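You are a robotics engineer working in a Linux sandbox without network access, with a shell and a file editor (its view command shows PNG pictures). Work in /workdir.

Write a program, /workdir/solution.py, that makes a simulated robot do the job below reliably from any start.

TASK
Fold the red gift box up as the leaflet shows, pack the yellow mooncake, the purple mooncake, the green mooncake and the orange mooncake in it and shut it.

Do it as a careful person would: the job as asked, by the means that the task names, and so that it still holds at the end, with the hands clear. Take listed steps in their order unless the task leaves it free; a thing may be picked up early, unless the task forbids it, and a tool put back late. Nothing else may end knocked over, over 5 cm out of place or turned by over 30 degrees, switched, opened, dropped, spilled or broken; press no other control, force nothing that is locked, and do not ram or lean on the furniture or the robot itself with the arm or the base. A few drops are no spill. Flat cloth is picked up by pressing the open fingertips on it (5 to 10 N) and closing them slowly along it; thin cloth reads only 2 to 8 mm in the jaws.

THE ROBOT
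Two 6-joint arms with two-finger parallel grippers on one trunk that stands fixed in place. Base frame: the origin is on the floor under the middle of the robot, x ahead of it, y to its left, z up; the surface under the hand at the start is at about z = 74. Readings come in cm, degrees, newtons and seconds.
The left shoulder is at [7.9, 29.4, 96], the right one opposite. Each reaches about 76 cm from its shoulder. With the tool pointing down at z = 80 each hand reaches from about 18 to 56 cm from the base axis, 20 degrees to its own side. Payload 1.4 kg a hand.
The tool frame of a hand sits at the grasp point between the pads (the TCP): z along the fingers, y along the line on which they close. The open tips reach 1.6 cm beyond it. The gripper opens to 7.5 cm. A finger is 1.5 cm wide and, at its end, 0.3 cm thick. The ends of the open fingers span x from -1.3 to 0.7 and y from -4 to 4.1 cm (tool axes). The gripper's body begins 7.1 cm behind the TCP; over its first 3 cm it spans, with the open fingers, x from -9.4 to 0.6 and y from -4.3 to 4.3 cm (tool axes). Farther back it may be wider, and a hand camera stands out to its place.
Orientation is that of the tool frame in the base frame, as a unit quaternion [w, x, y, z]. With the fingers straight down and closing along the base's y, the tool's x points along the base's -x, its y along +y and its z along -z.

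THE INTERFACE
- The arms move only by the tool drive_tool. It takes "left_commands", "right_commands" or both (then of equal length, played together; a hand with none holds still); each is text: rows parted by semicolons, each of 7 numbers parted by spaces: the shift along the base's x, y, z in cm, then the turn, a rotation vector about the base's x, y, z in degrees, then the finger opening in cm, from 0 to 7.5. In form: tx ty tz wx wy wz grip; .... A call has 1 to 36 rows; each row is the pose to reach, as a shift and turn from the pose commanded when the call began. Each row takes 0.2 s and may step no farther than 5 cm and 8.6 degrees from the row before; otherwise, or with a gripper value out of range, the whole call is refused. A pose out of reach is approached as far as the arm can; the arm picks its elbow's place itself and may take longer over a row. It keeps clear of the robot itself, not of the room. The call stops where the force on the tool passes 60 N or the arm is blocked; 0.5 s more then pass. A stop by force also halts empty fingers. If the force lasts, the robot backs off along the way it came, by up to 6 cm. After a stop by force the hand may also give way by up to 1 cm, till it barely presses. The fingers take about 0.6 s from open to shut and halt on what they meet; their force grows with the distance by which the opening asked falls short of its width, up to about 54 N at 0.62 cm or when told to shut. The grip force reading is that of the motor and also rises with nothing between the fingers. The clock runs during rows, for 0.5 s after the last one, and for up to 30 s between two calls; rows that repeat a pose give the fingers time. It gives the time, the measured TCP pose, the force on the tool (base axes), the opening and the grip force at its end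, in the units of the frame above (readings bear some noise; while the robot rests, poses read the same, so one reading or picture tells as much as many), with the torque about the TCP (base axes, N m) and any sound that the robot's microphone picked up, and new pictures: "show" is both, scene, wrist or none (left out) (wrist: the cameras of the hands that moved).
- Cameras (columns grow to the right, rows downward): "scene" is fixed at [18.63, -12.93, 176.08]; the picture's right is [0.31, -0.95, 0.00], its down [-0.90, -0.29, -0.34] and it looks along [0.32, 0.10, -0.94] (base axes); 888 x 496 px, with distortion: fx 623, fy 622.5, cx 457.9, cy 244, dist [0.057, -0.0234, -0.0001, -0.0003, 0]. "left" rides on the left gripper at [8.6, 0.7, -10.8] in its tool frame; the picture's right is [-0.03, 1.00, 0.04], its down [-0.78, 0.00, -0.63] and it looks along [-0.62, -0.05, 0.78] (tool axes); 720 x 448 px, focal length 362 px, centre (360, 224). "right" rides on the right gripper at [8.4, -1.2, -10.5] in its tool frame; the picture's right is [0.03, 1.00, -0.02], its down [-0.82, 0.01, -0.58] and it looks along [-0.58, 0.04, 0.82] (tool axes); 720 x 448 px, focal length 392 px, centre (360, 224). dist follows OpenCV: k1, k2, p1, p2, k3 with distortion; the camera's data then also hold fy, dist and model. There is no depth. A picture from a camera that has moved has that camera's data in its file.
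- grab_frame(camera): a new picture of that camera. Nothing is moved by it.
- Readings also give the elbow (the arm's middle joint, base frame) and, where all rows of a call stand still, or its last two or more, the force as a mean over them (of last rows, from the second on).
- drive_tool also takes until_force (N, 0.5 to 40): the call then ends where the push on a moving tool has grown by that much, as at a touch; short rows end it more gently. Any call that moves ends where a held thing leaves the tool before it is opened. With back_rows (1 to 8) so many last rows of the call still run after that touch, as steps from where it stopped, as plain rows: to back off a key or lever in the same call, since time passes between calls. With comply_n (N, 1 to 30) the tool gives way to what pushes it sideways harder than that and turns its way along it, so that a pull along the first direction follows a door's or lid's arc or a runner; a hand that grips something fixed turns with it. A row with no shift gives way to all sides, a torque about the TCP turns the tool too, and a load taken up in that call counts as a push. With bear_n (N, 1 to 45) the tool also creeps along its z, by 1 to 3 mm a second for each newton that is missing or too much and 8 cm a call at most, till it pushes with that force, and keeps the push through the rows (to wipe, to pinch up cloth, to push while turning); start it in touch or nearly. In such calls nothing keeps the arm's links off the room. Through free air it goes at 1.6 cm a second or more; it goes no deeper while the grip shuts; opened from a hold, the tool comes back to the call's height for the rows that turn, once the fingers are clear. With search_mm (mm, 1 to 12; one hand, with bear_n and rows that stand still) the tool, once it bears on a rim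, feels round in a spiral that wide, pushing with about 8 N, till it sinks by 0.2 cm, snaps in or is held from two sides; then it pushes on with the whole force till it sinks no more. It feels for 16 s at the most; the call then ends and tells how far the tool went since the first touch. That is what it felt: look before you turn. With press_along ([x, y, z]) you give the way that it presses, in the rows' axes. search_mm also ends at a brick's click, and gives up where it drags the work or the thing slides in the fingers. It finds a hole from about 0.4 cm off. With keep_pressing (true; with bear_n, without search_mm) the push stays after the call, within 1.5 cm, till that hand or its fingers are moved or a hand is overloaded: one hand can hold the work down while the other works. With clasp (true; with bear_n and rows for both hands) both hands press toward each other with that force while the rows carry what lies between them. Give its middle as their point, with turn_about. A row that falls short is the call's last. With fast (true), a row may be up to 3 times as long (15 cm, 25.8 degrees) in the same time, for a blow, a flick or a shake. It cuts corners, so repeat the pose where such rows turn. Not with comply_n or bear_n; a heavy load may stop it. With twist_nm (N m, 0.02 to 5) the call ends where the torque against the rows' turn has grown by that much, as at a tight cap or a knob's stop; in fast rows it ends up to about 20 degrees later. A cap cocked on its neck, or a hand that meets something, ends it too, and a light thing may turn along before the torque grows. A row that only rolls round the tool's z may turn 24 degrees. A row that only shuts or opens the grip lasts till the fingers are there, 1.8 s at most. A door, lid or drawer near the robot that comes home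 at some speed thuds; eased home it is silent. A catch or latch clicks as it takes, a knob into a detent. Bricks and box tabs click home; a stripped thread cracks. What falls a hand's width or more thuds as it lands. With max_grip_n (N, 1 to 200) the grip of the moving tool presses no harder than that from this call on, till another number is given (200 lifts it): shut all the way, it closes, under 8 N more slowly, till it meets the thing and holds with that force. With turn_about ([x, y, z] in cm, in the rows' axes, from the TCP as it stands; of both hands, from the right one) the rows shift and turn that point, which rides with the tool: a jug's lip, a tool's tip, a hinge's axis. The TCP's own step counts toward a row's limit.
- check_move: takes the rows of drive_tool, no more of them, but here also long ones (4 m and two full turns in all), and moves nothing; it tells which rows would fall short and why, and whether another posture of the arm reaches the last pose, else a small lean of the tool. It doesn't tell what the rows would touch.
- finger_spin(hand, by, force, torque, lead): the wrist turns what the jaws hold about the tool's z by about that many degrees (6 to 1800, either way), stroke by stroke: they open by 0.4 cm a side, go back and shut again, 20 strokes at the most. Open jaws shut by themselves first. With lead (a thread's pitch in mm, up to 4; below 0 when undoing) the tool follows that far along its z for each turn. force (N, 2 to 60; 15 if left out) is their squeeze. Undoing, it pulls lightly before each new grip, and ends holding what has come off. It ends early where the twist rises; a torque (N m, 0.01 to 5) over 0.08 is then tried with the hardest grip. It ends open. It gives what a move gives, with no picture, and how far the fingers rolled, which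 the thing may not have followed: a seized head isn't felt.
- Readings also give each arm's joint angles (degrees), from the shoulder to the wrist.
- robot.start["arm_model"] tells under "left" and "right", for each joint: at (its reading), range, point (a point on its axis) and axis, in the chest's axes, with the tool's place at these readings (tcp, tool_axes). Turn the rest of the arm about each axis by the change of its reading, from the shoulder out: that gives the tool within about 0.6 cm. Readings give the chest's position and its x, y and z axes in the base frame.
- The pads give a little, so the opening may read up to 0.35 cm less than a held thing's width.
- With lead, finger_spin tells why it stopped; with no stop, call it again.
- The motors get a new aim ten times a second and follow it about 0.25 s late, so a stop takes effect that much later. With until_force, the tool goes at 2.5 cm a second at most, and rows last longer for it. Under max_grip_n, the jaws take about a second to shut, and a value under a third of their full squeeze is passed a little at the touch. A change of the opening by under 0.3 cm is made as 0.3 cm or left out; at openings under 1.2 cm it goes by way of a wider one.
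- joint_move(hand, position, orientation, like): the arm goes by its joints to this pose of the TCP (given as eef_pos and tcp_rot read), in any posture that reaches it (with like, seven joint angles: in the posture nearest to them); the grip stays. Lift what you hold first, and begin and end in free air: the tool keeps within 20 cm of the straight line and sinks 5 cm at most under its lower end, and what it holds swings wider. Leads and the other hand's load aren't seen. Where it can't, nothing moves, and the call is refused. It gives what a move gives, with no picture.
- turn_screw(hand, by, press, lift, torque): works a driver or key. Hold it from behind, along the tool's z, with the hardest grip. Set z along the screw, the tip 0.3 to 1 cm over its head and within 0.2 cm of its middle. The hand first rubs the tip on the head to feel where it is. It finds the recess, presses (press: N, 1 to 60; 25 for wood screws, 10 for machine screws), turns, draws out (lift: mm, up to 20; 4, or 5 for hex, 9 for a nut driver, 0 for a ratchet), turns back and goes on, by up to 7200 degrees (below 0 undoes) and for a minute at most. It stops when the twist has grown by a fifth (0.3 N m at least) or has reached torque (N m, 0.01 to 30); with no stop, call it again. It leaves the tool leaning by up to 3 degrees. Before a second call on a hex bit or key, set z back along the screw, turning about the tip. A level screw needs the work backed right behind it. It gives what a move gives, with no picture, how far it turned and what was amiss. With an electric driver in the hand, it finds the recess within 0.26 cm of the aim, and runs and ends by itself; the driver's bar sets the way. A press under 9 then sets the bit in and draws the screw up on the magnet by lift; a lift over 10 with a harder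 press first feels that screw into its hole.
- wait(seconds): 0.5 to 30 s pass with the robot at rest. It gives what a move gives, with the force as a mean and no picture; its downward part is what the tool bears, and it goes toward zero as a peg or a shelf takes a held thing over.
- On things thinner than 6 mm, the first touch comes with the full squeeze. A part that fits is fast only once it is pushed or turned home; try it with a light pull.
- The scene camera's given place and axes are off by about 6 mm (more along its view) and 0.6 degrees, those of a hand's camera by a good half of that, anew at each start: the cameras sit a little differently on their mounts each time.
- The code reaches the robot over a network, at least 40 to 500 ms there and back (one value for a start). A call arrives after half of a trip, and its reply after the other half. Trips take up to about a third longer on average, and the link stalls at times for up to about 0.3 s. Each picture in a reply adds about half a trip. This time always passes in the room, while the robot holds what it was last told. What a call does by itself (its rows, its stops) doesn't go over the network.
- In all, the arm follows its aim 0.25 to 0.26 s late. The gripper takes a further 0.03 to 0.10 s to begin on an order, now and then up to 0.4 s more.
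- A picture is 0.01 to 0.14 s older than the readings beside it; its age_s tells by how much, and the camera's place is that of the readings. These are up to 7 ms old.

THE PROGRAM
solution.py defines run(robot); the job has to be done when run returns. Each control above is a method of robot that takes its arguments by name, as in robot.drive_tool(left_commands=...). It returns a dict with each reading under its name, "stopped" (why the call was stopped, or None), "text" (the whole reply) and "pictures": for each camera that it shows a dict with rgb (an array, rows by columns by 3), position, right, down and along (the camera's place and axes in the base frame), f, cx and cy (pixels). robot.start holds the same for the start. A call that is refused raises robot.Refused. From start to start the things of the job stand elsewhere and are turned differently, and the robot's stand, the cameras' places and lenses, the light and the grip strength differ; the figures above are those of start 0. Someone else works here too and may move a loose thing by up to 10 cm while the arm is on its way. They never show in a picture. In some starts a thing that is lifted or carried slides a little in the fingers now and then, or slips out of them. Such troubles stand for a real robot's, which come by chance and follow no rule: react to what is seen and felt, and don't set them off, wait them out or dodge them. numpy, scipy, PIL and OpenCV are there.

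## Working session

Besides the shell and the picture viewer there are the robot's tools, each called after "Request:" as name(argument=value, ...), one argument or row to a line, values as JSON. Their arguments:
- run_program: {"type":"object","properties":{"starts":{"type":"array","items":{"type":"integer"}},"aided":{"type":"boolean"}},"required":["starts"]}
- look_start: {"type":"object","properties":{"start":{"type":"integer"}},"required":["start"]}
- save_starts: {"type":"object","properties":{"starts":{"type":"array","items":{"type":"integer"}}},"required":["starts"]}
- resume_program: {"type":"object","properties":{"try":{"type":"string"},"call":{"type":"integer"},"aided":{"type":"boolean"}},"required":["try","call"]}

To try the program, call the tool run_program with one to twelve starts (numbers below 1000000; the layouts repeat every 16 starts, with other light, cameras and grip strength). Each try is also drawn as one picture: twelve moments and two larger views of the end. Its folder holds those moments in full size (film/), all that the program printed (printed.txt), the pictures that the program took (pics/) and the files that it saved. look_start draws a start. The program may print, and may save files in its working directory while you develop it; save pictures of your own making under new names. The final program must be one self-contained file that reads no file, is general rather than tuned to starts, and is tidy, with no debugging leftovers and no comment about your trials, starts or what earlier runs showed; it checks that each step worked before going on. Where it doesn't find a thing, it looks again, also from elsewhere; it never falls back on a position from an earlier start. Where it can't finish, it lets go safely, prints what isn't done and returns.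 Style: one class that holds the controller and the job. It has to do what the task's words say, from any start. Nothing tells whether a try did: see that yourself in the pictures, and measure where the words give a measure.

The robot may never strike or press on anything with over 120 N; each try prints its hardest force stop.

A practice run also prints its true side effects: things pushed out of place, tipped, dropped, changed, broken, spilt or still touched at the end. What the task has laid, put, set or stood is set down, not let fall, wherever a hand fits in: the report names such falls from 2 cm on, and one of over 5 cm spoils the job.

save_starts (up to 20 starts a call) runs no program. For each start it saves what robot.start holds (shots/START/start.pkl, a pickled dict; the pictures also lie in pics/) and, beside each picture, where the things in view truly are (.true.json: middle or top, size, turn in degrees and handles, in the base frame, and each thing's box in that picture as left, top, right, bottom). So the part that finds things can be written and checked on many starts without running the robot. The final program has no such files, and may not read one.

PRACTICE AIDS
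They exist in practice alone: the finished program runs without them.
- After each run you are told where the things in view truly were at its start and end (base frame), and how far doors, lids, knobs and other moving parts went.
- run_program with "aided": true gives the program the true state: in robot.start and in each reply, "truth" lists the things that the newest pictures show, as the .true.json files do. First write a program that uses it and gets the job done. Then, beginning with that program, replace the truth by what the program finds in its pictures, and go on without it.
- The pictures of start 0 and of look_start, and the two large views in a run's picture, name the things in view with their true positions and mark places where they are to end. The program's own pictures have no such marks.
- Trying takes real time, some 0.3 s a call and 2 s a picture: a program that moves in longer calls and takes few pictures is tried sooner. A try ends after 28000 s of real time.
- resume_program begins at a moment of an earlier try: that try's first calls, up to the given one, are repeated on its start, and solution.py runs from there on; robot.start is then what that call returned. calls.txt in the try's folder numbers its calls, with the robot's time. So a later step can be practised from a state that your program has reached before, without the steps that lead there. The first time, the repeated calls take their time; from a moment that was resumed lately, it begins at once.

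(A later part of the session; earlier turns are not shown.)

Request:
run_program(
  starts=[0,1,2,3,4,5,6,7,8,10,12,14],
  aided=true,
)

```text
start 0: the program ran to its end; ended at 965 s after 553 calls; force stops 0; side effects: moon five nut is still touched; picture: runs/097_start0/film.png
truly, at the start (base frame, cm): red gift box middle [41.1, 4.8, 74.2], turned -88.0 degrees; yellow mooncake middle [48.2, 31.4, 75.2], turned -49.0 degrees; red gift box inside top [41.5, 4.8, 74.3], turned -88.0 degrees; purple mooncake middle [59.1, -26.0, 75.2], turned -62.0 degrees; green mooncake middle [50.6, 41.9, 75.2], turned 158.0 degrees; orange mooncake middle [30.7, -20.9, 75.2], turned 83.0 degrees; red gift box right front ear middle [32.0, -7.8, 74.2], turned to -0.0 degrees (shut 90.0, open 0.0); red gift box front wall middle [31.6, 4.5, 74.2], turned to 0.0 degrees (shut 90.0, open 0.0); red gift box left front ear middle [31.3, 16.9, 74.2], turned to -0.0 degrees (shut 90.0, open 0.0); red gift box left wall top middle [40.6, 21.3, 74.2], turned to 0.0 degrees (shut 90.0, open 0.0); red gift box left outer wall middle [40.7, 17.8, 74.2], turned to 0.0 degrees (shut 90.0, open 0.0); red gift box left inner wall middle [40.5, 24.7, 74.2], turned to 0.0 degrees (shut 90.0, open 0.0); red gift box right outer wall middle [41.5, -8.2, 74.2], turned to 0.0 degrees (shut 90.0, open 0.0); red gift box right wall top middle [41.6, -11.7, 74.2], turned to 0.0 degrees (shut 90.0, open 0.0); red gift box right inner wall middle [41.7, -15.1, 74.2], turned to 0.0 degrees (shut 90.0, open 0.0); red gift box left back ear middle [50.1, 17.4, 74.2], turned to 0.0 degrees (shut 90.0, open 0.0)
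truly, at the end (base frame, cm): red gift box middle [46.0, 2.3, 74.2], turned -94.0 degrees; yellow mooncake middle [41.3, 52.1, 75.2], turned -58.0 degrees; red gift box inside top [46.4, 2.3, 74.3], turned -94.0 degrees; purple mooncake middle [47.1, -37.1, 75.2], turned -101.0 degrees; green mooncake middle [48.0, 6.4, 83.2], turned 86.0 degrees; orange mooncake middle [37.9, -42.8, 75.2], turned -23.0 degrees; red gift box left wall top middle [46.7, 11.8, 80.5], turned to 90.7 degrees (shut 90.0, open 0.0); red gift box lid middle [52.8, 1.9, 86.7], turned to -1.5 degrees (shut 90.0, open 0.0); red gift box left inner wall middle [46.6, 11.4, 77.4], turned to 88.6 degrees (shut 90.0, open 0.0); red gift box left outer wall middle [46.7, 12.1, 77.4], turned to 89.5 degrees (shut 90.0, open 0.0); red gift box left lid wing middle [53.3, 12.9, 86.9], turned to 5.9 degrees (shut 90.0, open 0.0); red gift box back wall middle [52.5, 1.9, 77.4], turned to 88.9 degrees (shut 90.0, open 0.0); red gift box front wall middle [39.5, 2.7, 77.3], turned to 87.0 degrees (shut 90.0, open 0.0); red gift box tuck flap middle [53.3, 1.8, 95.7], turned to -0.3 degrees (shut 90.0, open 0.0); red gift box right wall top middle [45.4, -7.2, 80.5], turned to 90.4 degrees (shut 90.0, open 0.0); red gift box right inner wall middle [45.4, -6.8, 77.4], turned to 88.9 degrees (shut 90.0, open 0.0)
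truly, parts that move: red gift box right front ear turns from 90 (shut) to 0 (open) degrees: -0 at the start, -78.9 to 1.2 on the way, -65.8 at the end; red gift box front wall turns from 90 (shut) to 0 (open) degrees: 0 at the start, 0 to 161.4 on the way, 87 at the end; red gift box left front ear turns from 90 (shut) to 0 (open) degrees: -0 at the start, -78.9 to 150.1 on the way, 89.5 at the end; red gift box left wall top turns from 90 (shut) to 0 (open) degrees: 0 at the start, -0.1 to 92.8 on the way, 90.7 at the end; red gift box left outer wall turns from 90 (shut) to 0 (open) degrees: 0 at the start, -0.1 to 90.6 on the way, 89.5 at the end; red gift box left inner wall turns from 90 (shut) to 0 (open) degrees: 0 at the start, -0.3 to 137.1 on the way, 88.6 at the end; red gift box right outer wall turns from 90 (shut) to 0 (open) degrees: 0 at the start, -0.1 to 90.5 on the way, 89.5 at the end; red gift box right wall top turns from 90 (shut) to 0 (open) degrees: 0 at the start, 0 to 93.6 on the way, 90.4 at the end

start 1: the program ran to its end; ended at 33 s after 18 calls; force stops 0; side effects: none; picture: runs/097_start1/film.png
truly, at the start (base frame, cm): red gift box middle [30.5, -1.2, 73.3], turned -144.0 degrees; yellow mooncake middle [48.1, -42.2, 74.3], turned -24.0 degrees; red gift box inside top [30.7, -1.5, 73.5], turned -144.0 degrees; purple mooncake middle [36.5, 33.5, 74.3], turned 79.0 degrees; green mooncake middle [40.3, -34.8, 74.3], turned 64.0 degrees; orange mooncake middle [59.5, 36.4, 74.3], turned -41.0 degrees; red gift box back wall middle [36.2, -8.9, 73.3], turned to -0.0 degrees (shut 90.0, open 0.0); red gift box right back ear middle [26.1, -16.1, 73.3], turned to 0.0 degrees (shut 90.0, open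 0.0); red gift box left front ear middle [34.9, 13.7, 73.3], turned to -0.0 degrees (shut 90.0, open 0.0); red gift box front wall middle [24.9, 6.5, 73.3], turned to 0.0 degrees (shut 90.0, open 0.0); red gift box right outer wall middle [20.0, -8.9, 73.3], turned to 0.0 degrees (shut 90.0, open 0.0); red gift box right lid wing middle [32.9, -23.1, 73.3], turned to 0.0 degrees (shut 90.0, open 0.0); red gift box lid middle [41.7, -16.5, 73.3], turned to -0.0 degrees (shut 90.0, open 0.0); red gift box left outer wall middle [41.0, 6.5, 73.3], turned to 0.0 degrees (shut 90.0, open 0.0); red gift box right wall top middle [17.2, -10.9, 73.3], turned to 0.0 degrees (shut 90.0, open 0.0); red gift box left wall top middle [43.8, 8.6, 73.3], turned to 0.0 degrees (shut 90.0, open 0.0)
truly, at the end (base frame, cm): red gift box middle [30.5, -1.2, 73.3], turned -144.0 degrees; yellow mooncake middle [48.1, -42.2, 74.3], turned -24.0 degrees; red gift box inside top [30.7, -1.5, 73.5], turned -144.0 degrees; purple mooncake middle [36.5, 33.5, 74.3], turned 79.0 degrees; green mooncake middle [40.3, -34.8, 74.3], turned 64.0 degrees; orange mooncake middle [59.5, 36.4, 74.3], turned -41.0 degrees; red gift box right wall top middle [17.2, -10.9, 73.3], turned to 0.0 degrees (shut 90.0, open 0.0); red gift box right outer wall middle [20.0, -8.9, 73.3], turned to 0.0 degrees (shut 90.0, open 0.0); red gift box right inner wall middle [14.4, -13.0, 73.3], turned to 0.0 degrees (shut 90.0, open 0.0); red gift box right back ear middle [26.1, -16.1, 73.3], turned to 0.0 degrees (shut 90.0, open 0.0); red gift box front wall middle [24.9, 6.5, 73.3], turned to 0.0 degrees (shut 90.0, open 0.0); red gift box back wall middle [36.2, -8.9, 73.3], turned to -0.0 degrees (shut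 90.0, open 0.0); red gift box right lid wing middle [32.9, -23.1, 73.3], turned to 0.0 degrees (shut 90.0, open 0.0); red gift box lid middle [41.7, -16.5, 73.3], turned to -0.0 degrees (shut 90.0, open 0.0); red gift box left front ear middle [34.9, 13.7, 73.3], turned to -0.0 degrees (shut 90.0, open 0.0); red gift box left outer wall middle [41.0, 6.5, 73.3], turned to 0.0 degrees (shut 90.0, open 0.0)
truly, parts that move: red gift box back wall turns from 90 (shut) to 0 (open) degrees: -0 at the start, -0 to -0 on the way, -0 at the end; red gift box right back ear turns from 90 (shut) to 0 (open) degrees: 0 at the start, 0 to 0 on the way, 0 at the end; red gift box left front ear turns from 90 (shut) to 0 (open) degrees: -0 at the start, -0 to -0 on the way, -0 at the end; red gift box front wall turns from 90 (shut) to 0 (open) degrees: 0 at the start, 0 to 0 on the way, 0 at the end; red gift box right outer wall turns from 90 (shut) to 0 (open) degrees: 0 at the start, 0 to 0 on the way, 0 at the end; red gift box right lid wing turns from 90 (shut) to 0 (open) degrees: 0 at the start, 0 to 0 on the way, 0 at the end; red gift box lid turns from 90 (shut) to 0 (open) degrees: -0 at the start, -0 to -0 on the way, -0 at the end; red gift box left outer wall turns from 90 (shut) to 0 (open) degrees: 0 at the start, 0 to 0 on the way, 0 at the end

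start 2: the program ran to its end; ended at 1803 s after 868 calls; force stops 0; side effects: none; picture: runs/097_start2/film.png
truly, at the start (base frame, cm): red gift box middle [31.3, 3.1, 75.1], turned -77.0 degrees; yellow mooncake middle [47.7, -17.3, 76.1], turned -56.0 degrees; red gift box inside top [31.7, 3.2, 75.2], turned -77.0 degrees; purple mooncake middle [26.5, 32.5, 76.1], turned -9.0 degrees; green mooncake middle [37.4, -28.9, 76.1], turned -58.0 degrees; orange mooncake middle [45.0, 39.2, 76.1], turned -109.0 degrees; red gift box right outer wall middle [34.2, -9.5, 75.1], turned to 0.0 degrees (shut 90.0, open 0.0); red gift box right wall top middle [35.0, -12.9, 75.1], turned to 0.0 degrees (shut 90.0, open 0.0); red gift box right front ear middle [24.8, -11.0, 75.1], turned to -0.0 degrees (shut 90.0, open 0.0); red gift box right inner wall middle [35.7, -16.3, 75.1], turned to 0.0 degrees (shut 90.0, open 0.0); red gift box right back ear middle [43.2, -6.8, 75.1], turned to 0.0 degrees (shut 90.0, open 0.0); red gift box left outer wall middle [28.4, 15.8, 75.1], turned to 0.0 degrees (shut 90.0, open 0.0); red gift box left wall top middle [27.6, 19.2, 75.1], turned to 0.0 degrees (shut 90.0, open 0.0); red gift box front wall middle [22.0, 1.0, 75.1], turned to 0.0 degrees (shut 90.0, open 0.0); red gift box left back ear middle [37.7, 17.3, 75.1], turned to 0.0 degrees (shut 90.0, open 0.0); red gift box left inner wall middle [26.8, 22.5, 75.1], turned to 0.0 degrees (shut 90.0, open 0.0)
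truly, at the end (base frame, cm): red gift box middle [44.0, -6.6, 75.1], turned -78.0 degrees; yellow mooncake middle [47.9, -9.2, 76.4], turned -78.0 degrees; purple mooncake middle [40.2, -3.6, 76.4], turned -79.0 degrees; green mooncake middle [42.4, -10.8, 76.4], turned -78.0 degrees; red gift box right lid wing middle [45.4, -14.8, 83.0], turned to 97.2 degrees (shut 90.0, open 0.0); red gift box right wall top middle [45.9, -15.9, 81.4], turned to 87.4 degrees (shut 90.0, open 0.0); red gift box right outer wall middle [46.0, -16.2, 78.2], turned to 89.6 degrees (shut 90.0, open 0.0); red gift box right inner wall middle [45.8, -15.5, 78.3], turned to 92.0 degrees (shut 90.0, open 0.0); red gift box tuck flap middle [37.5, -7.9, 87.4], turned to 54.2 degrees (shut 90.0, open 0.0); red gift box lid middle [45.1, -6.3, 84.9], turned to 55.1 degrees (shut 90.0, open 0.0); red gift box left lid wing middle [42.0, 1.6, 83.0], turned to 96.7 degrees (shut 90.0, open 0.0); red gift box front wall middle [37.8, -7.8, 78.2], turned to 90.7 degrees (shut 90.0, open 0.0); red gift box left wall top middle [42.1, 2.8, 81.4], turned to 89.0 degrees (shut 90.0, open 0.0); red gift box left front ear middle [38.7, 2.1, 78.0], turned to 89.6 degrees (shut 90.0, open 0.0); red gift box back wall middle [50.2, -5.3, 78.2], turned to 90.9 degrees (shut 90.0, open 0.0); red gift box left outer wall middle [42.0, 3.1, 78.2], turned to 89.6 degrees (shut 90.0, open 0.0)
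truly, parts that move: red gift box right outer wall turns from 90 (shut) to 0 (open) degrees: 0 at the start, -0.1 to 90.6 on the way, 89.6 at the end; red gift box right wall top turns from 90 (shut) to 0 (open) degrees: 0 at the start, -0.2 to 90.5 on the way, 87.4 at the end; red gift box right front ear turns from 90 (shut) to 0 (open) degrees: -0 at the start, -78.8 to 146.7 on the way, 90 at the end; red gift box right inner wall turns from 90 (shut) to 0 (open) degrees: 0 at the start, -0.1 to 122.3 on the way, 92 at the end; red gift box right back ear turns from 90 (shut) to 0 (open) degrees: 0 at the start, 0 to 153.5 on the way, 89.9 at the end; red gift box left outer wall turns from 90 (shut) to 0 (open) degrees: 0 at the start, -0.1 to 90.5 on the way, 89.6 at the end; red gift box left wall top turns from 90 (shut) to 0 (open) degrees: 0 at the start, 0 to 95 on the way, 89 at the end; red gift box front wall turns from 90 (shut) to 0 (open) degrees: 0 at the start, 0 to 161.2 on the way, 90.7 at the end

start 3: the program ran to its end; ended at 1294 s after 672 calls; force stops 0; side effects: none; picture: runs/097_start3/film.png
truly, at the start (base frame, cm): red gift box middle [41.1, -5.2, 75.0], turned -87.0 degrees; yellow mooncake middle [69.1, 21.0, 76.2], turned -87.0 degrees; red gift box inside top [41.5, -5.2, 75.2], turned -87.0 degrees; purple mooncake middle [35.0, -37.3, 76.2], turned 88.0 degrees; green mooncake middle [35.6, 38.4, 76.2], turned 167.0 degrees; orange mooncake middle [59.6, -29.0, 76.2], turned 36.0 degrees; red gift box right front ear middle [32.4, -18.1, 75.0], turned to -0.0 degrees (shut 90.0, open 0.0); red gift box right outer wall middle [41.9, -18.2, 75.0], turned to 0.0 degrees (shut 90.0, open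 0.0); red gift box right wall top middle [42.1, -21.6, 75.0], turned to 0.0 degrees (shut 90.0, open 0.0); red gift box right inner wall middle [42.3, -25.1, 75.0], turned to 0.0 degrees (shut 90.0, open 0.0); red gift box front wall middle [31.6, -5.7, 75.0], turned to 0.0 degrees (shut 90.0, open 0.0); red gift box left front ear middle [30.9, 6.6, 75.0], turned to -0.0 degrees (shut 90.0, open 0.0); red gift box right back ear middle [51.2, -17.0, 75.0], turned to 0.0 degrees (shut 90.0, open 0.0); red gift box left outer wall middle [40.3, 7.8, 75.0], turned to 0.0 degrees (shut 90.0, open 0.0); red gift box left wall top middle [40.1, 11.3, 75.0], turned to 0.0 degrees (shut 90.0, open 0.0); red gift box back wall middle [50.6, -4.6, 75.0], turned to -0.0 degrees (shut 90.0, open 0.0)
truly, at the end (base frame, cm): red gift box middle [43.5, 0.3, 75.0], turned -91.0 degrees; yellow mooncake middle [46.9, 3.7, 76.5], turned -92.0 degrees; red gift box inside top [43.9, 0.3, 75.2], turned -91.0 degrees; purple mooncake middle [43.1, -44.6, 76.2], turned 69.0 degrees; green mooncake middle [35.6, 38.4, 76.2], turned 167.0 degrees; orange mooncake middle [37.0, -56.3, 76.2], turned -41.0 degrees; red gift box lid middle [50.0, 0.2, 87.6], turned to -0.7 degrees (shut 90.0, open 0.0); red gift box left lid wing middle [50.2, 11.3, 87.7], turned to 0.0 degrees (shut 90.0, open 0.0); red gift box left inner wall middle [43.6, 9.4, 78.2], turned to 87.7 degrees (shut 90.0, open 0.0); red gift box back wall middle [49.9, 0.2, 78.2], turned to 89.5 degrees (shut 90.0, open 0.0); red gift box front wall middle [37.0, 0.4, 78.2], turned to 89.0 degrees (shut 90.0, open 0.0); red gift box tuck flap middle [50.2, 0.2, 96.6], turned to 0.3 degrees (shut 90.0, open 0.0); red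 gift box right wall top middle [43.3, -9.2, 81.3], turned to 90.4 degrees (shut 90.0, open 0.0); red gift box right lid wing middle [49.6, -10.8, 87.7], turned to 7.0 degrees (shut 90.0, open 0.0); red gift box right outer wall middle [43.3, -9.5, 78.2], turned to 89.6 degrees (shut 90.0, open 0.0); leaflet middle [83.7, -9.5, 88.1], turned -93.0 degrees
truly, parts that move: red gift box right front ear turns from 90 (shut) to 0 (open) degrees: -0 at the start, -78.9 to 147.5 on the way, 89.6 at the end; red gift box right outer wall turns from 90 (shut) to 0 (open) degrees: 0 at the start, -0.1 to 90.5 on the way, 89.6 at the end; red gift box right wall top turns from 90 (shut) to 0 (open) degrees: 0 at the start, 0 to 92.6 on the way, 90.4 at the end; red gift box right inner wall turns from 90 (shut) to 0 (open) degrees: 0 at the start, 0 to 137.2 on the way, 89 at the end; red gift box front wall turns from 90 (shut) to 0 (open) degrees: 0 at the start, 0 to 161.5 on the way, 89 at the end; red gift box left front ear turns from 90 (shut) to 0 (open) degrees: -0 at the start, -78.9 to 145.6 on the way, 89.6 at the end; red gift box right back ear turns from 90 (shut) to 0 (open) degrees: 0 at the start, 0 to 152 on the way, 89.6 at the end; red gift box left outer wall turns from 90 (shut) to 0 (open) degrees: 0 at the start, -0.1 to 90.6 on the way, 89.6 at the end

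start 4: the program ran to its end; ended at 1663 s after 941 calls; force stops 2, the hardest at 71 N; side effects: none; picture: runs/097_start4/film.png
truly, at the start (base frame, cm): red gift box middle [37.2, 1.9, 73.3], turned -87.0 degrees; yellow mooncake middle [52.5, 18.7, 74.3], turned -144.0 degrees; red gift box inside top [37.6, 1.9, 73.4], turned -87.0 degrees; purple mooncake middle [40.0, -32.6, 74.3], turned 38.0 degrees; green mooncake middle [28.5, -21.5, 74.3], turned 18.0 degrees; orange mooncake middle [44.8, 35.9, 74.3], turned -119.0 degrees; red gift box right wall top middle [38.0, -14.6, 73.3], turned to 0.0 degrees (shut 90.0, open 0.0); red gift box right inner wall middle [38.2, -18.0, 73.3], turned to 0.0 degrees (shut 90.0, open 0.0); red gift box right outer wall middle [37.8, -11.1, 73.3], turned to 0.0 degrees (shut 90.0, open 0.0); red gift box right front ear middle [28.4, -10.9, 73.3], turned to -0.0 degrees (shut 90.0, open 0.0); red gift box right back ear middle [47.2, -10.0, 73.3], turned to 0.0 degrees (shut 90.0, open 0.0); red gift box front wall middle [27.7, 1.4, 73.3], turned to 0.0 degrees (shut 90.0, open 0.0); red gift box back wall middle [46.8, 2.3, 73.3], turned to -0.0 degrees (shut 90.0, open 0.0); red gift box right lid wing middle [56.8, -8.3, 73.3], turned to 0.0 degrees (shut 90.0, open 0.0); red gift box lid middle [56.2, 2.7, 73.3], turned to -0.0 degrees (shut 90.0, open 0.0); red gift box left outer wall middle [36.6, 14.9, 73.3], turned to 0.0 degrees (shut 90.0, open 0.0)
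truly, at the end (base frame, cm): red gift box middle [45.4, -0.3, 73.3], turned -100.0 degrees; orange mooncake middle [43.7, 3.2, 74.6], turned 169.0 degrees; red gift box right lid wing middle [43.7, -8.6, 81.2], turned to 97.2 degrees (shut 90.0, open 0.0); red gift box right wall top middle [43.8, -9.7, 79.6], turned to 90.0 degrees (shut 90.0, open 0.0); red gift box right outer wall middle [43.8, -10.0, 76.4], turned to 89.6 degrees (shut 90.0, open 0.0); red gift box tuck flap middle [38.8, 0.8, 85.6], turned to 55.0 degrees (shut 90.0, open 0.0); red gift box lid middle [46.5, -0.5, 83.1], turned to 54.6 degrees (shut 90.0, open 0.0); red gift box left lid wing middle [46.5, 8.0, 81.2], turned to 96.7 degrees (shut 90.0, open 0.0); red gift box left wall top middle [47.0, 9.1, 79.6], turned to 86.5 degrees (shut 90.0, open 0.0); red gift box front wall middle [39.1, 0.7, 76.4], turned to 90.6 degrees (shut 90.0, open 0.0); red gift box left front ear middle [43.6, 9.6, 76.3], turned to 89.6 degrees (shut 90.0, open 0.0); red gift box left outer wall middle [47.1, 9.4, 76.4], turned to 89.6 degrees (shut 90.0, open 0.0); red gift box back wall middle [51.7, -1.4, 76.4], turned to 91.2 degrees (shut 90.0, open 0.0); red gift box left inner wall middle [46.9, 8.7, 76.5], turned to 92.9 degrees (shut 90.0, open 0.0); leaflet middle [77.3, -10.0, 86.4], turned -104.0 degrees
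truly, parts that move: red gift box right wall top turns from 90 (shut) to 0 (open) degrees: 0 at the start, -0.2 to 95 on the way, 90 at the end; red gift box right inner wall turns from 90 (shut) to 0 (open) degrees: 0 at the start, 0 to 140.5 on the way, 89.3 at the end; red gift box right outer wall turns from 90 (shut) to 0 (open) degrees: 0 at the start, -0.1 to 90.5 on the way, 89.6 at the end; red gift box right front ear turns from 90 (shut) to 0 (open) degrees: -0 at the start, -78.9 to 153.5 on the way, 89.6 at the end; red gift box right back ear turns from 90 (shut) to 0 (open) degrees: 0 at the start, 0 to 148.7 on the way, 89.9 at the end; red gift box front wall turns from 90 (shut) to 0 (open) degrees: 0 at the start, 0 to 161.5 on the way, 90.6 at the end; red gift box back wall turns from 90 (shut) to 0 (open) degrees: -0 at the start, -0 to 121.3 on the way, 91.2 at the end; red gift box right lid wing turns from 90 (shut) to 0 (open) degrees: 0 at the start, 0 to 163 on the way, 97.2 at the end
Trying again to fold the right front ear, as the right hand was stopped: stopped in row 7 (right hand): the force on the tool passed its limit at 71 N (the readings are from after the stop); the commanded pose is now the measured one.
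Trying again to fold the right front ear, as the right hand was stopped: stopped in row 7 (right hand): the force on the tool passed its limit at 71 N (the readings are from after the stop); the commanded pose is now the measured one.

start 5: the program ran to its end; ended at 212 s after 152 calls; force stops 0; side effects: moon box is still touched; picture: runs/097_start5/film.png
truly, at the start (base frame, cm): red gift box middle [32.4, -5.8, 75.0], turned -108.0 degrees; yellow mooncake middle [38.5, 33.1, 76.0], turned -167.0 degrees; red gift box inside top [32.7, -5.9, 75.1], turned -108.0 degrees; purple mooncake middle [34.0, -49.9, 76.0], turned 70.0 degrees; green mooncake middle [47.4, -32.9, 76.0], turned -75.0 degrees; orange mooncake middle [50.1, 15.8, 76.0], turned 141.0 degrees; red gift box left front ear middle [27.2, 8.9, 75.0], turned to -0.0 degrees (shut 90.0, open 0.0); red gift box left wall top middle [37.5, 9.9, 75.0], turned to 0.0 degrees (shut 90.0, open 0.0); red gift box left outer wall middle [36.4, 6.5, 75.0], turned to 0.0 degrees (shut 90.0, open 0.0); red gift box left inner wall middle [38.5, 13.1, 75.0], turned to 0.0 degrees (shut 90.0, open 0.0); red gift box right wall top middle [27.2, -21.5, 75.0], turned to 0.0 degrees (shut 90.0, open 0.0); red gift box right inner wall middle [26.2, -24.7, 75.0], turned to 0.0 degrees (shut 90.0, open 0.0); red gift box right outer wall middle [28.3, -18.2, 75.0], turned to 0.0 degrees (shut 90.0, open 0.0); red gift box right back ear middle [37.5, -20.5, 75.0], turned to 0.0 degrees (shut 90.0, open 0.0); red gift box left back ear middle [45.1, 3.0, 75.0], turned to 0.0 degrees (shut 90.0, open 0.0); red gift box front wall middle [23.3, -2.9, 75.0], turned to 0.0 degrees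 (shut 90.0, open 0.0)
truly, at the end (base frame, cm): red gift box middle [32.9, -5.7, 75.0], turned -109.0 degrees; yellow mooncake middle [38.5, 33.1, 76.0], turned -167.0 degrees; red gift box inside top [33.3, -5.8, 75.1], turned -109.0 degrees; purple mooncake middle [34.0, -49.9, 76.0], turned 70.0 degrees; green mooncake middle [47.5, -50.3, 76.0], turned -117.0 degrees; orange mooncake middle [48.5, 40.0, 76.0], turned 104.0 degrees; red gift box front wall middle [23.9, -2.7, 75.0], turned to 0.0 degrees (shut 90.0, open 0.0); red gift box right outer wall middle [28.7, -18.0, 75.0], turned to 0.6 degrees (shut 90.0, open 0.0); red gift box back wall middle [42.0, -8.8, 75.0], turned to -0.0 degrees (shut 90.0, open 0.0); red gift box right front ear middle [20.0, -14.4, 75.0], turned to 0.2 degrees (shut 90.0, open 0.0); red gift box right wall top middle [27.6, -21.3, 75.0], turned to 0.1 degrees (shut 90.0, open 0.0); red gift box right back ear middle [37.9, -20.4, 75.0], turned to 0.2 degrees (shut 90.0, open 0.0); red gift box left lid wing middle [54.5, -1.4, 75.6], turned to 14.5 degrees (shut 90.0, open 0.0); red gift box right inner wall middle [26.5, -24.6, 75.1], turned to 0.1 degrees (shut 90.0, open 0.0); red gift box left outer wall middle [37.1, 6.6, 75.0], turned to 0.0 degrees (shut 90.0, open 0.0); red gift box left back ear middle [45.8, 3.0, 75.0], turned to 0.0 degrees (shut 90.0, open 0.0)
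truly, parts that move: red gift box left front ear turns from 90 (shut) to 0 (open) degrees: -0 at the start, -0 to -0 on the way, 0 at the end; red gift box left wall top turns from 90 (shut) to 0 (open) degrees: 0 at the start, 0 to 0 on the way, 0 at the end; red gift box left outer wall turns from 90 (shut) to 0 (open) degrees: 0 at the start, 0 to 0 on the way, 0 at the end; red gift box left inner wall turns from 90 (shut) to 0 (open) degrees: 0 at the start, 0 to 0.1 on the way, 0.1 at the end; red gift box right wall top turns from 90 (shut) to 0 (open) degrees: 0 at the start, 0 to 0.1 on the way, 0.1 at the end; red gift box right inner wall turns from 90 (shut) to 0 (open) degrees: 0 at the start, 0 to 0.1 on the way, 0.1 at the end; red gift box right outer wall turns from 90 (shut) to 0 (open) degrees: 0 at the start, 0 to 0.6 on the way, 0.6 at the end; red gift box right back ear turns from 90 (shut) to 0 (open) degrees: 0 at the start, 0 to 0.2 on the way, 0.2 at the end
Trying again to fold the back wall, as the right hand was stopped: row 1 (row 1: the arm would meet the robot's body; short by 3.3 cm and 6.0 degrees).

start 6: the program ran to its end; ended at 1605 s after 941 calls; force stops 0; side effects: none; picture: runs/097_start6/film.png
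truly, at the start (base frame, cm): red gift box middle [45.2, 13.5, 73.2], turned -53.0 degrees; yellow mooncake middle [69.6, -20.7, 74.2], turned 40.0 degrees; red gift box inside top [45.5, 13.8, 73.4], turned -53.0 degrees; purple mooncake middle [53.0, 46.9, 74.2], turned -135.0 degrees; green mooncake middle [58.6, -10.8, 74.2], turned 88.0 degrees; orange mooncake middle [39.5, 40.7, 74.2], turned -163.0 degrees; red gift box left inner wall middle [33.1, 29.3, 73.2], turned to 0.0 degrees (shut 90.0, open 0.0); red gift box left wall top middle [35.2, 26.6, 73.2], turned to 0.0 degrees (shut 90.0, open 0.0); red gift box left outer wall middle [37.3, 23.8, 73.2], turned to 0.0 degrees (shut 90.0, open 0.0); red gift box left back ear middle [45.2, 29.1, 73.2], turned to 0.0 degrees (shut 90.0, open 0.0); red gift box left front ear middle [30.2, 17.6, 73.2], turned to -0.0 degrees (shut 90.0, open 0.0); red gift box left lid wing middle [53.6, 33.9, 73.2], turned to 0.0 degrees (shut 90.0, open 0.0)
truly, at the end (base frame, cm): red gift box middle [44.6, 1.6, 73.2], turned -89.0 degrees; yellow mooncake middle [42.9, -1.7, 74.5], turned 1.0 degrees; orange mooncake middle [42.7, 5.0, 74.5], turned -180.0 degrees; red gift box right lid wing middle [44.5, -6.8, 81.2], turned to 95.8 degrees (shut 90.0, open 0.0); red gift box right wall top middle [44.8, -7.9, 79.5], turned to 91.3 degrees (shut 90.0, open 0.0); red gift box right outer wall middle [44.8, -8.2, 76.4], turned to 89.6 degrees (shut 90.0, open 0.0); red gift box right inner wall middle [44.8, -7.5, 76.4], turned to 88.1 degrees (shut 90.0, open 0.0); red gift box tuck flap middle [38.0, 1.5, 85.5], turned to 54.1 degrees (shut 90.0, open 0.0); red gift box lid middle [45.8, 1.7, 83.0], turned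 to 55.1 degrees (shut 90.0, open 0.0); red gift box left lid wing middle [44.2, 10.2, 81.1], turned to 93.8 degrees (shut 90.0, open 0.0); red gift box left wall top middle [44.4, 11.1, 79.5], turned to 87.8 degrees (shut 90.0, open 0.0); red gift box front wall middle [38.3, 1.5, 76.4], turned to 90.7 degrees (shut 90.0, open 0.0); red gift box left front ear middle [40.9, 11.1, 76.2], turned to 89.6 degrees (shut 90.0, open 0.0); red gift box left outer wall middle [44.4, 11.5, 76.4], turned to 89.6 degrees (shut 90.0, open 0.0); red gift box left inner wall middle [44.4, 10.8, 76.5], turned to 91.5 degrees (shut 90.0, open 0.0); red gift box back wall middle [51.0, 1.8, 76.4], turned to 90.9 degrees (shut 90.0, open 0.0)
truly, parts that move: red gift box left inner wall turns from 90 (shut) to 0 (open) degrees: 0 at the start, -0.1 to 136.2 on the way, 91.5 at the end; red gift box left wall top turns from 90 (shut) to 0 (open) degrees: 0 at the start, -0.1 to 91.7 on the way, 87.8 at the end; red gift box left outer wall turns from 90 (shut) to 0 (open) degrees: 0 at the start, -0.1 to 91 on the way, 89.6 at the end; red gift box left back ear turns from 90 (shut) to 0 (open) degrees: 0 at the start, 0 to 152.1 on the way, 89.6 at the end; red gift box left front ear turns from 90 (shut) to 0 (open) degrees: -0 at the start, -78.9 to 149.4 on the way, 89.6 at the end; red gift box left lid wing turns from 90 (shut) to 0 (open) degrees: 0 at the start, 0 to 157.3 on the way, 93.8 at the end; red gift box right front ear turns from 90 (shut) to 0 (open) degrees: -0 at the start, -78.9 to 147.7 on the way, 90 at the end; red gift box back wall turns from 90 (shut) to 0 (open) degrees: -0 at the start, -0 to 122.4 on the way, 90.9 at the end

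start 7: the program ran to its end; ended at 247 s after 164 calls; force stops 0; side effects: moon five nut on the floor; picture: runs/097_start7/film.png
truly, at the start (base frame, cm): red gift box middle [41.7, 15.5, 75.0], turned -70.0 degrees; yellow mooncake middle [61.6, 51.1, 76.0], turned 44.0 degrees; red gift box inside top [42.0, 15.7, 75.2], turned -70.0 degrees; purple mooncake middle [50.2, -21.0, 76.0], turned -5.0 degrees; green mooncake middle [70.4, 4.7, 76.0], turned -14.0 degrees; orange mooncake middle [49.6, 43.8, 76.0], turned 20.0 degrees; red gift box left inner wall middle [34.7, 34.2, 75.0], turned to 0.0 degrees (shut 90.0, open 0.0); red gift box left wall top middle [35.9, 31.0, 75.0], turned to 0.0 degrees (shut 90.0, open 0.0); red gift box left front ear middle [28.5, 23.8, 75.0], turned to -0.0 degrees (shut 90.0, open 0.0); red gift box left outer wall middle [37.1, 27.7, 75.0], turned to 0.0 degrees (shut 90.0, open 0.0); red gift box left back ear middle [46.2, 30.4, 75.0], turned to 0.0 degrees (shut 90.0, open 0.0); red gift box right front ear middle [37.1, 0.7, 75.0], turned to -0.0 degrees (shut 90.0, open 0.0)
truly, at the end (base frame, cm): red gift box middle [41.7, 15.5, 75.0], turned -70.0 degrees; yellow mooncake middle [31.1, 63.2, 76.0], turned 53.0 degrees; red gift box inside top [42.0, 15.7, 75.2], turned -70.0 degrees; purple mooncake middle [50.2, -21.0, 76.0], turned -5.0 degrees; green mooncake middle [26.3, 59.7, 2.0], turned 132.0 degrees; orange mooncake middle [39.6, 56.1, 76.0], turned 38.0 degrees; red gift box left inner wall middle [34.7, 34.2, 75.0], turned to 0.0 degrees (shut 90.0, open 0.0); red gift box left front ear middle [28.5, 23.8, 75.0], turned to -0.0 degrees (shut 90.0, open 0.0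); red gift box left wall top middle [35.9, 31.0, 75.0], turned to 0.0 degrees (shut 90.0, open 0.0); red gift box left outer wall middle [37.1, 27.7, 75.0], turned to 0.0 degrees (shut 90.0, open 0.0); red gift box right inner wall middle [48.6, -3.1, 75.0], turned to 0.0 degrees (shut 90.0, open 0.0); red gift box left back ear middle [46.2, 30.4, 75.0], turned to 0.0 degrees (shut 90.0, open 0.0); red gift box right front ear middle [37.1, 0.7, 75.0], turned to -0.0 degrees (shut 90.0, open 0.0); red gift box right wall top middle [47.4, 0.1, 75.0], turned to 0.0 degrees (shut 90.0, open 0.0); red gift box front wall middle [32.7, 12.2, 75.0], turned to 0.0 degrees (shut 90.0, open 0.0)
truly, parts that move: red gift box left inner wall turns from 90 (shut) to 0 (open) degrees: 0 at the start, 0 to 0 on the way, 0 at the end; red gift box left wall top turns from 90 (shut) to 0 (open) degrees: 0 at the start, 0 to 0 on the way, 0 at the end; red gift box left front ear turns from 90 (shut) to 0 (open) degrees: -0 at the start, -0 to -0 on the way, -0 at the end; red gift box left outer wall turns from 90 (shut) to 0 (open) degrees: 0 at the start, 0 to 0 on the way, 0 at the end; red gift box left back ear turns from 90 (shut) to 0 (open) degrees: 0 at the start, 0 to 0 on the way, 0 at the end; red gift box right front ear turns from 90 (shut) to 0 (open) degrees: -0 at the start, -0 to -0 on the way, -0 at the end; red gift box right inner wall turns from 90 (shut) to 0 (open) degrees: 0 at the start, 0 to 0 on the way, 0 at the end; red gift box right wall top turns from 90 (shut) to 0 (open) degrees: 0 at the start, 0 to 0 on the way, 0 at the end

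start 8: the program ran to its end; ended at 10 s after 6 calls; force stops 0; side effects: none; picture: runs/097_start8/film.png
truly, at the start (base frame, cm): red gift box middle [23.3, -22.5, 73.8], turned -130.0 degrees; yellow mooncake middle [29.8, 1.9, 74.9], turned -100.0 degrees; red gift box inside top [23.6, -22.8, 74.0], turned -130.0 degrees; green mooncake middle [49.8, -13.6, 74.9], turned 99.0 degrees; orange mooncake middle [4.3, -59.7, 74.9], turned 1.0 degrees; red gift box lid middle [37.7, -34.8, 73.8], turned to -0.0 degrees (shut 90.0, open 0.0); red gift box left front ear middle [24.1, -7.0, 73.8], turned to -0.0 degrees (shut 90.0, open 0.0); red gift box right lid wing middle [30.7, -43.3, 73.8], turned to 0.0 degrees (shut 90.0, open 0.0); red gift box tuck flap middle [44.6, -40.6, 73.8], turned to -0.0 degrees (shut 90.0, open 0.0); red gift box left wall top middle [33.9, -9.9, 73.8], turned to 0.0 degrees (shut 90.0, open 0.0); red gift box back wall middle [30.6, -28.7, 73.8], turned to -0.0 degrees (shut 90.0, open 0.0); red gift box left inner wall middle [36.2, -7.3, 73.8], turned to 0.0 degrees (shut 90.0, open 0.0); red gift box left outer wall middle [31.7, -12.6, 73.8], turned to 0.0 degrees (shut 90.0, open 0.0); red gift box right back ear middle [22.5, -38.0, 73.8], turned to 0.0 degrees (shut 90.0, open 0.0); leaflet middle [54.3, -49.0, 86.9], turned -127.0 degrees; red gift box left lid wing middle [45.0, -26.4, 73.8], turned to 0.0 degrees (shut 90.0, open 0.0)
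truly, at the end (base frame, cm): red gift box middle [23.3, -22.5, 73.8], turned -130.0 degrees; yellow mooncake middle [29.8, 1.9, 74.9], turned -100.0 degrees; red gift box inside top [23.6, -22.8, 74.0], turned -130.0 degrees; green mooncake middle [49.8, -13.6, 74.9], turned 99.0 degrees; orange mooncake middle [4.3, -59.7, 74.9], turned 1.0 degrees; red gift box front wall middle [16.0, -16.3, 73.8], turned to 0.0 degrees (shut 90.0, open 0.0); red gift box left front ear middle [24.1, -7.0, 73.8], turned to -0.0 degrees (shut 90.0, open 0.0); red gift box left outer wall middle [31.7, -12.6, 73.8], turned to 0.0 degrees (shut 90.0, open 0.0); red gift box left wall top middle [33.9, -9.9, 73.8], turned to 0.0 degrees (shut 90.0, open 0.0); red gift box left inner wall middle [36.2, -7.3, 73.8], turned to 0.0 degrees (shut 90.0, open 0.0); red gift box back wall middle [30.6, -28.7, 73.8], turned to -0.0 degrees (shut 90.0, open 0.0); red gift box left back ear middle [38.5, -19.2, 73.8], turned to 0.0 degrees (shut 90.0, open 0.0); red gift box right outer wall middle [14.9, -32.4, 73.8], turned to 0.0 degrees (shut 90.0, open 0.0); red gift box lid middle [37.7, -34.8, 73.8], turned to -0.0 degrees (shut 90.0, open 0.0); red gift box right lid wing middle [30.7, -43.3, 73.8], turned to 0.0 degrees (shut 90.0, open 0.0); red gift box right back ear middle [22.5, -38.0, 73.8], turned to 0.0 degrees (shut 90.0, open 0.0)
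truly, parts that move: red gift box lid turns from 90 (shut) to 0 (open) degrees: -0 at the start, -0 to -0 on the way, -0 at the end; red gift box left front ear turns from 90 (shut) to 0 (open) degrees: -0 at the start, -0 to -0 on the way, -0 at the end; red gift box right lid wing turns from 90 (shut) to 0 (open) degrees: 0 at the start, 0 to 0 on the way, 0 at the end; red gift box tuck flap turns from 90 (shut) to 0 (open) degrees: -0 at the start, -0 to -0 on the way, -0 at the end; red gift box left wall top turns from 90 (shut) to 0 (open) degrees: 0 at the start, 0 to 0 on the way, 0 at the end; red gift box back wall turns from 90 (shut) to 0 (open) degrees: -0 at the start, -0 to -0 on the way, -0 at the end; red gift box left inner wall turns from 90 (shut) to 0 (open) degrees: 0 at the start, 0 to 0 on the way, 0 at the end; red gift box left outer wall turns from 90 (shut) to 0 (open) degrees: 0 at the start, 0 to 0 on the way, 0 at the end

start 10: the program ran to its end; ended at 1518 s after 846 calls; force stops 0; side effects: none; picture: runs/097_start10/film.png
truly, at the start (base frame, cm): red gift box middle [39.6, -2.0, 74.6], turned -65.0 degrees; yellow mooncake middle [38.3, -30.8, 75.6], turned -17.0 degrees; red gift box inside top [40.0, -1.8, 74.7], turned -65.0 degrees; purple mooncake middle [59.1, -28.3, 75.6], turned -82.0 degrees; green mooncake middle [42.0, 27.1, 75.6], turned 94.0 degrees; orange mooncake middle [51.6, 26.7, 75.6], turned -147.0 degrees; red gift box left outer wall middle [34.1, 9.8, 74.6], turned to 0.0 degrees (shut 90.0, open 0.0); red gift box left wall top middle [32.6, 13.0, 74.6], turned to 0.0 degrees (shut 90.0, open 0.0); red gift box right front ear middle [36.3, -17.2, 74.6], turned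 to -0.0 degrees (shut 90.0, open 0.0); red gift box left inner wall middle [31.2, 16.1, 74.6], turned to 0.0 degrees (shut 90.0, open 0.0); red gift box left front ear middle [25.9, 5.2, 74.6], turned to -0.0 degrees (shut 90.0, open 0.0); red gift box left back ear middle [42.9, 13.2, 74.6], turned to 0.0 degrees (shut 90.0, open 0.0); red gift box right outer wall middle [45.2, -13.7, 74.6], turned to 0.0 degrees (shut 90.0, open 0.0); red gift box right wall top middle [46.6, -16.9, 74.6], turned to 0.0 degrees (shut 90.0, open 0.0); red gift box front wall middle [31.0, -6.0, 74.6], turned to 0.0 degrees (shut 90.0, open 0.0); red gift box right inner wall middle [48.1, -20.0, 74.6], turned to 0.0 degrees (shut 90.0, open 0.0)
truly, at the end (base frame, cm): red gift box middle [45.9, -1.1, 74.6], turned -95.0 degrees; red gift box right wall top middle [45.1, -10.6, 80.9], turned to 90.3 degrees (shut 90.0, open 0.0); red gift box right outer wall middle [45.1, -11.0, 77.8], turned to 89.6 degrees (shut 90.0, open 0.0); red gift box right lid wing middle [45.2, -9.5, 78.3], turned to 98.9 degrees (shut 90.0, open 0.0); red gift box right inner wall middle [45.1, -10.2, 77.8], turned to 89.1 degrees (shut 90.0, open 0.0); red gift box lid middle [46.0, -1.1, 80.7], turned to 91.2 degrees (shut 90.0, open 0.0); red gift box left wall top middle [46.7, 8.3, 80.9], turned to 89.0 degrees (shut 90.0, open 0.0); red gift box front wall middle [39.5, -0.6, 77.7], turned to 89.3 degrees (shut 90.0, open 0.0); red gift box tuck flap middle [39.8, -0.6, 77.6], turned to 88.4 degrees (shut 90.0, open 0.0); red gift box left outer wall middle [46.7, 8.7, 77.8], turned to 89.6 degrees (shut 90.0, open 0.0); red gift box left lid wing middle [46.6, 7.1, 78.3], turned to 99.4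 degrees (shut 90.0, open 0.0); red gift box left inner wall middle [46.7, 8.0, 77.8], turned to 90.4 degrees (shut 90.0, open 0.0); red gift box back wall middle [52.2, -1.7, 77.8], turned to 90.9 degrees (shut 90.0, open 0.0)
truly, parts that move: red gift box left outer wall turns from 90 (shut) to 0 (open) degrees: 0 at the start, -0.1 to 91.5 on the way, 89.6 at the end; red gift box left wall top turns from 90 (shut) to 0 (open) degrees: 0 at the start, 0 to 92.9 on the way, 89 at the end; red gift box right front ear turns from 90 (shut) to 0 (open) degrees: -0 at the start, -7.6 to 151.8 on the way, 89.6 at the end; red gift box left inner wall turns from 90 (shut) to 0 (open) degrees: 0 at the start, -0.3 to 130.5 on the way, 90.4 at the end; red gift box left front ear turns from 90 (shut) to 0 (open) degrees: -0 at the start, -7.6 to 150.8 on the way, 89.6 at the end; red gift box left back ear turns from 90 (shut) to 0 (open) degrees: 0 at the start, 0 to 148.1 on the way, 89.6 at the end; red gift box right outer wall turns from 90 (shut) to 0 (open) degrees: 0 at the start, -0.1 to 90.5 on the way, 89.6 at the end; red gift box right wall top turns from 90 (shut) to 0 (open) degrees: 0 at the start, 0 to 91.7 on the way, 90.3 at the end

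start 12: the program ran to its end; ended at 1110 s after 652 calls; force stops 0; side effects: moon box left back ear is still touched; picture: runs/097_start12/film.png
truly, at the start (base frame, cm): red gift box middle [38.4, -12.4, 73.5], turned -102.0 degrees; yellow mooncake middle [43.1, -43.5, 74.6], turned -4.0 degrees; red gift box inside top [38.8, -12.4, 73.7], turned -102.0 degrees; purple mooncake middle [56.1, -36.7, 74.6], turned 115.0 degrees; green mooncake middle [43.2, 21.2, 74.6], turned 161.0 degrees; orange mooncake middle [50.8, 20.9, 74.6], turned 80.0 degrees; red gift box left front ear middle [31.6, 1.6, 73.5], turned to -0.0 degrees (shut 90.0, open 0.0); red gift box left wall top middle [41.7, 3.8, 73.5], turned to 0.0 degrees (shut 90.0, open 0.0); red gift box left outer wall middle [41.0, 0.4, 73.5], turned to 0.0 degrees (shut 90.0, open 0.0); red gift box left inner wall middle [42.4, 7.2, 73.5], turned to 0.0 degrees (shut 90.0, open 0.0); red gift box front wall middle [29.0, -10.5, 73.5], turned to 0.0 degrees (shut 90.0, open 0.0); red gift box right inner wall middle [34.4, -31.9, 73.5], turned to 0.0 degrees (shut 90.0, open 0.0); red gift box left back ear middle [50.1, -2.1, 73.5], turned to 0.0 degrees (shut 90.0, open 0.0); red gift box right wall top middle [35.1, -28.5, 73.5], turned to 0.0 degrees (shut 90.0, open 0.0); red gift box right front ear middle [26.7, -22.6, 73.5], turned to -0.0 degrees (shut 90.0, open 0.0); red gift box back wall middle [47.8, -14.3, 73.5], turned to -0.0 degrees (shut 90.0, open 0.0)
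truly, at the end (base frame, cm): red gift box middle [42.9, -21.6, 73.5], turned -83.0 degrees; red gift box inside top [43.3, -21.6, 73.7], turned -83.0 degrees; purple mooncake middle [45.7, -52.0, 74.6], turned 59.0 degrees; green mooncake middle [60.1, 35.5, 74.6], turned 97.0 degrees; orange mooncake middle [47.3, 34.7, 74.6], turned 98.0 degrees; red gift box left back ear middle [46.3, -11.4, 77.3], turned to 86.0 degrees (shut 90.0, open 0.0); red gift box left outer wall middle [41.4, -8.7, 73.5], turned to 0.2 degrees (shut 90.0, open 0.0); red gift box left front ear middle [38.0, -12.6, 76.8], turned to 89.2 degrees (shut 90.0, open 0.0); red gift box left wall top middle [41.0, -5.2, 73.5], turned to 0.1 degrees (shut 90.0, open 0.0); red gift box left lid wing middle [51.7, -9.4, 85.6], turned to 0.3 degrees (shut 90.0, open 0.0); red gift box back wall middle [50.2, -20.7, 76.5], turned to 72.8 degrees (shut 90.0, open 0.0); red gift box left inner wall middle [40.6, -2.1, 74.7], turned to 22.1 degrees (shut 90.0, open 0.0); red gift box lid middle [53.0, -20.4, 85.5], turned to -0.5 degrees (shut 90.0, open 0.0); red gift box front wall middle [36.3, -22.4, 76.6], turned to 85.4 degrees (shut 90.0, open 0.0); red gift box right wall top middle [44.6, -35.3, 78.8], turned to 36.3 degrees (shut 90.0, open 0.0); red gift box right inner wall middle [44.3, -32.4, 80.3], turned to 70.4 degrees (shut 90.0, open 0.0)
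truly, parts that move: red gift box left front ear turns from 90 (shut) to 0 (open) degrees: -0 at the start, -78.9 to 153.5 on the way, 89.2 at the end; red gift box left wall top turns from 90 (shut) to 0 (open) degrees: 0 at the start, 0 to 5.6 on the way, 0.1 at the end; red gift box left outer wall turns from 90 (shut) to 0 (open) degrees: 0 at the start, -0.1 to 2.3 on the way, 0.2 at the end; red gift box left inner wall turns from 90 (shut) to 0 (open) degrees: 0 at the start, 0 to 47.2 on the way, 22.1 at the end; red gift box front wall turns from 90 (shut) to 0 (open) degrees: 0 at the start, 0 to 161.5 on the way, 85.4 at the end; red gift box right inner wall turns from 90 (shut) to 0 (open) degrees: 0 at the start, 0 to 137.9 on the way, 70.4 at the end; red gift box left back ear turns from 90 (shut) to 0 (open) degrees: 0 at the start, 0 to 145.4 on the way, 86 at the end; red gift box right wall top turns from 90 (shut) to 0 (open) degrees: 0 at the start, 0 to 76.2 on the way, 36.3 at the end
Trying again to lock the right wall, as the tabs of the right wall did not click.

start 14: the program ran to its end; ended at 1127 s after 683 calls; force stops 0; side effects: none; picture: runs/097_start14/film.png
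truly, at the start (base frame, cm): red gift box middle [40.5, 7.6, 73.6], turned -72.0 degrees; yellow mooncake middle [30.8, 35.0, 74.8], turned 172.0 degrees; red gift box inside top [40.9, 7.7, 73.8], turned -72.0 degrees; purple mooncake middle [48.5, 38.0, 74.8], turned -158.0 degrees; green mooncake middle [60.0, -24.8, 74.8], turned -163.0 degrees; orange mooncake middle [37.1, -24.3, 74.8], turned 81.0 degrees; red gift box left front ear middle [27.7, 16.4, 73.6], turned to -0.0 degrees (shut 90.0, open 0.0); red gift box left outer wall middle [36.4, 19.9, 73.6], turned to 0.0 degrees (shut 90.0, open 0.0); red gift box left wall top middle [35.3, 23.3, 73.6], turned to 0.0 degrees (shut 90.0, open 0.0); red gift box front wall middle [31.5, 4.6, 73.6], turned to 0.0 degrees (shut 90.0, open 0.0); red gift box left inner wall middle [34.3, 26.5, 73.6], turned to 0.0 degrees (shut 90.0, open 0.0); red gift box right front ear middle [35.5, -7.1, 73.6], turned to -0.0 degrees (shut 90.0, open 0.0); red gift box left back ear middle [45.6, 22.3, 73.6], turned to 0.0 degrees (shut 90.0, open 0.0); red gift box back wall middle [49.6, 10.6, 73.6], turned to -0.0 degrees (shut 90.0, open 0.0); red gift box right outer wall middle [44.6, -4.7, 73.6], turned to 0.0 degrees (shut 90.0, open 0.0); red gift box right wall top middle [45.7, -8.0, 73.6], turned to 0.0 degrees (shut 90.0, open 0.0)
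truly, at the end (base frame, cm): red gift box middle [44.6, 1.7, 73.6], turned -92.0 degrees; yellow mooncake middle [47.1, 5.4, 75.1], turned 89.0 degrees; purple mooncake middle [28.6, 50.7, 74.8], turned -136.0 degrees; green mooncake middle [47.3, -1.8, 75.1], turned 179.0 degrees; orange mooncake middle [37.0, -34.0, 74.8], turned -9.0 degrees; red gift box lid middle [51.3, 1.5, 86.2], turned to -0.7 degrees (shut 90.0, open 0.0); red gift box right wall top middle [44.2, -7.8, 79.9], turned to 90.5 degrees (shut 90.0, open 0.0); red gift box right lid wing middle [50.8, -9.6, 86.3], turned to 0.1 degrees (shut 90.0, open 0.0); red gift box right inner wall middle [44.2, -7.4, 76.8], turned to 88.8 degrees (shut 90.0, open 0.0); red gift box back wall middle [51.0, 1.5, 76.8], turned to 89.1 degrees (shut 90.0, open 0.0); red gift box right outer wall middle [44.2, -8.1, 76.8], turned to 89.6 degrees (shut 90.0, open 0.0); red gift box front wall middle [38.1, 2.0, 76.8], turned to 89.2 degrees (shut 90.0, open 0.0); red gift box tuck flap middle [51.5, 1.5, 95.2], turned to 0.2 degrees (shut 90.0, open 0.0); red gift box left wall top middle [45.0, 11.2, 80.0], turned to 87.0 degrees (shut 90.0, open 0.0); red gift box left inner wall middle [44.9, 10.9, 76.9], turned to 92.3 degrees (shut 90.0, open 0.0); red gift box left lid wing middle [51.1, 12.5, 86.3], turned to 14.0 degrees (shut 90.0, open 0.0)
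truly, parts that move: red gift box left front ear turns from 90 (shut) to 0 (open) degrees: -0 at the start, -78.9 to 148.3 on the way, 89.6 at the end; red gift box left outer wall turns from 90 (shut) to 0 (open) degrees: 0 at the start, -0.1 to 90.5 on the way, 89.6 at the end; red gift box left wall top turns from 90 (shut) to 0 (open) degrees: 0 at the start, -0.2 to 89.1 on the way, 87 at the end; red gift box front wall turns from 90 (shut) to 0 (open) degrees: 0 at the start, 0 to 161.6 on the way, 89.2 at the end; red gift box left inner wall turns from 90 (shut) to 0 (open) degrees: 0 at the start, -0.2 to 136.9 on the way, 92.3 at the end; red gift box right front ear turns from 90 (shut) to 0 (open) degrees: -0 at the start, -78.9 to 151.3 on the way, 89.6 at the end; red gift box left back ear turns from 90 (shut) to 0 (open) degrees: 0 at the start, 0 to 142.4 on the way, 89.6 at the end; red gift box back wall turns from 90 (shut) to 0 (open) degrees: -0 at the start, -0 to 112.7 on the way, 89.1 at the end
```

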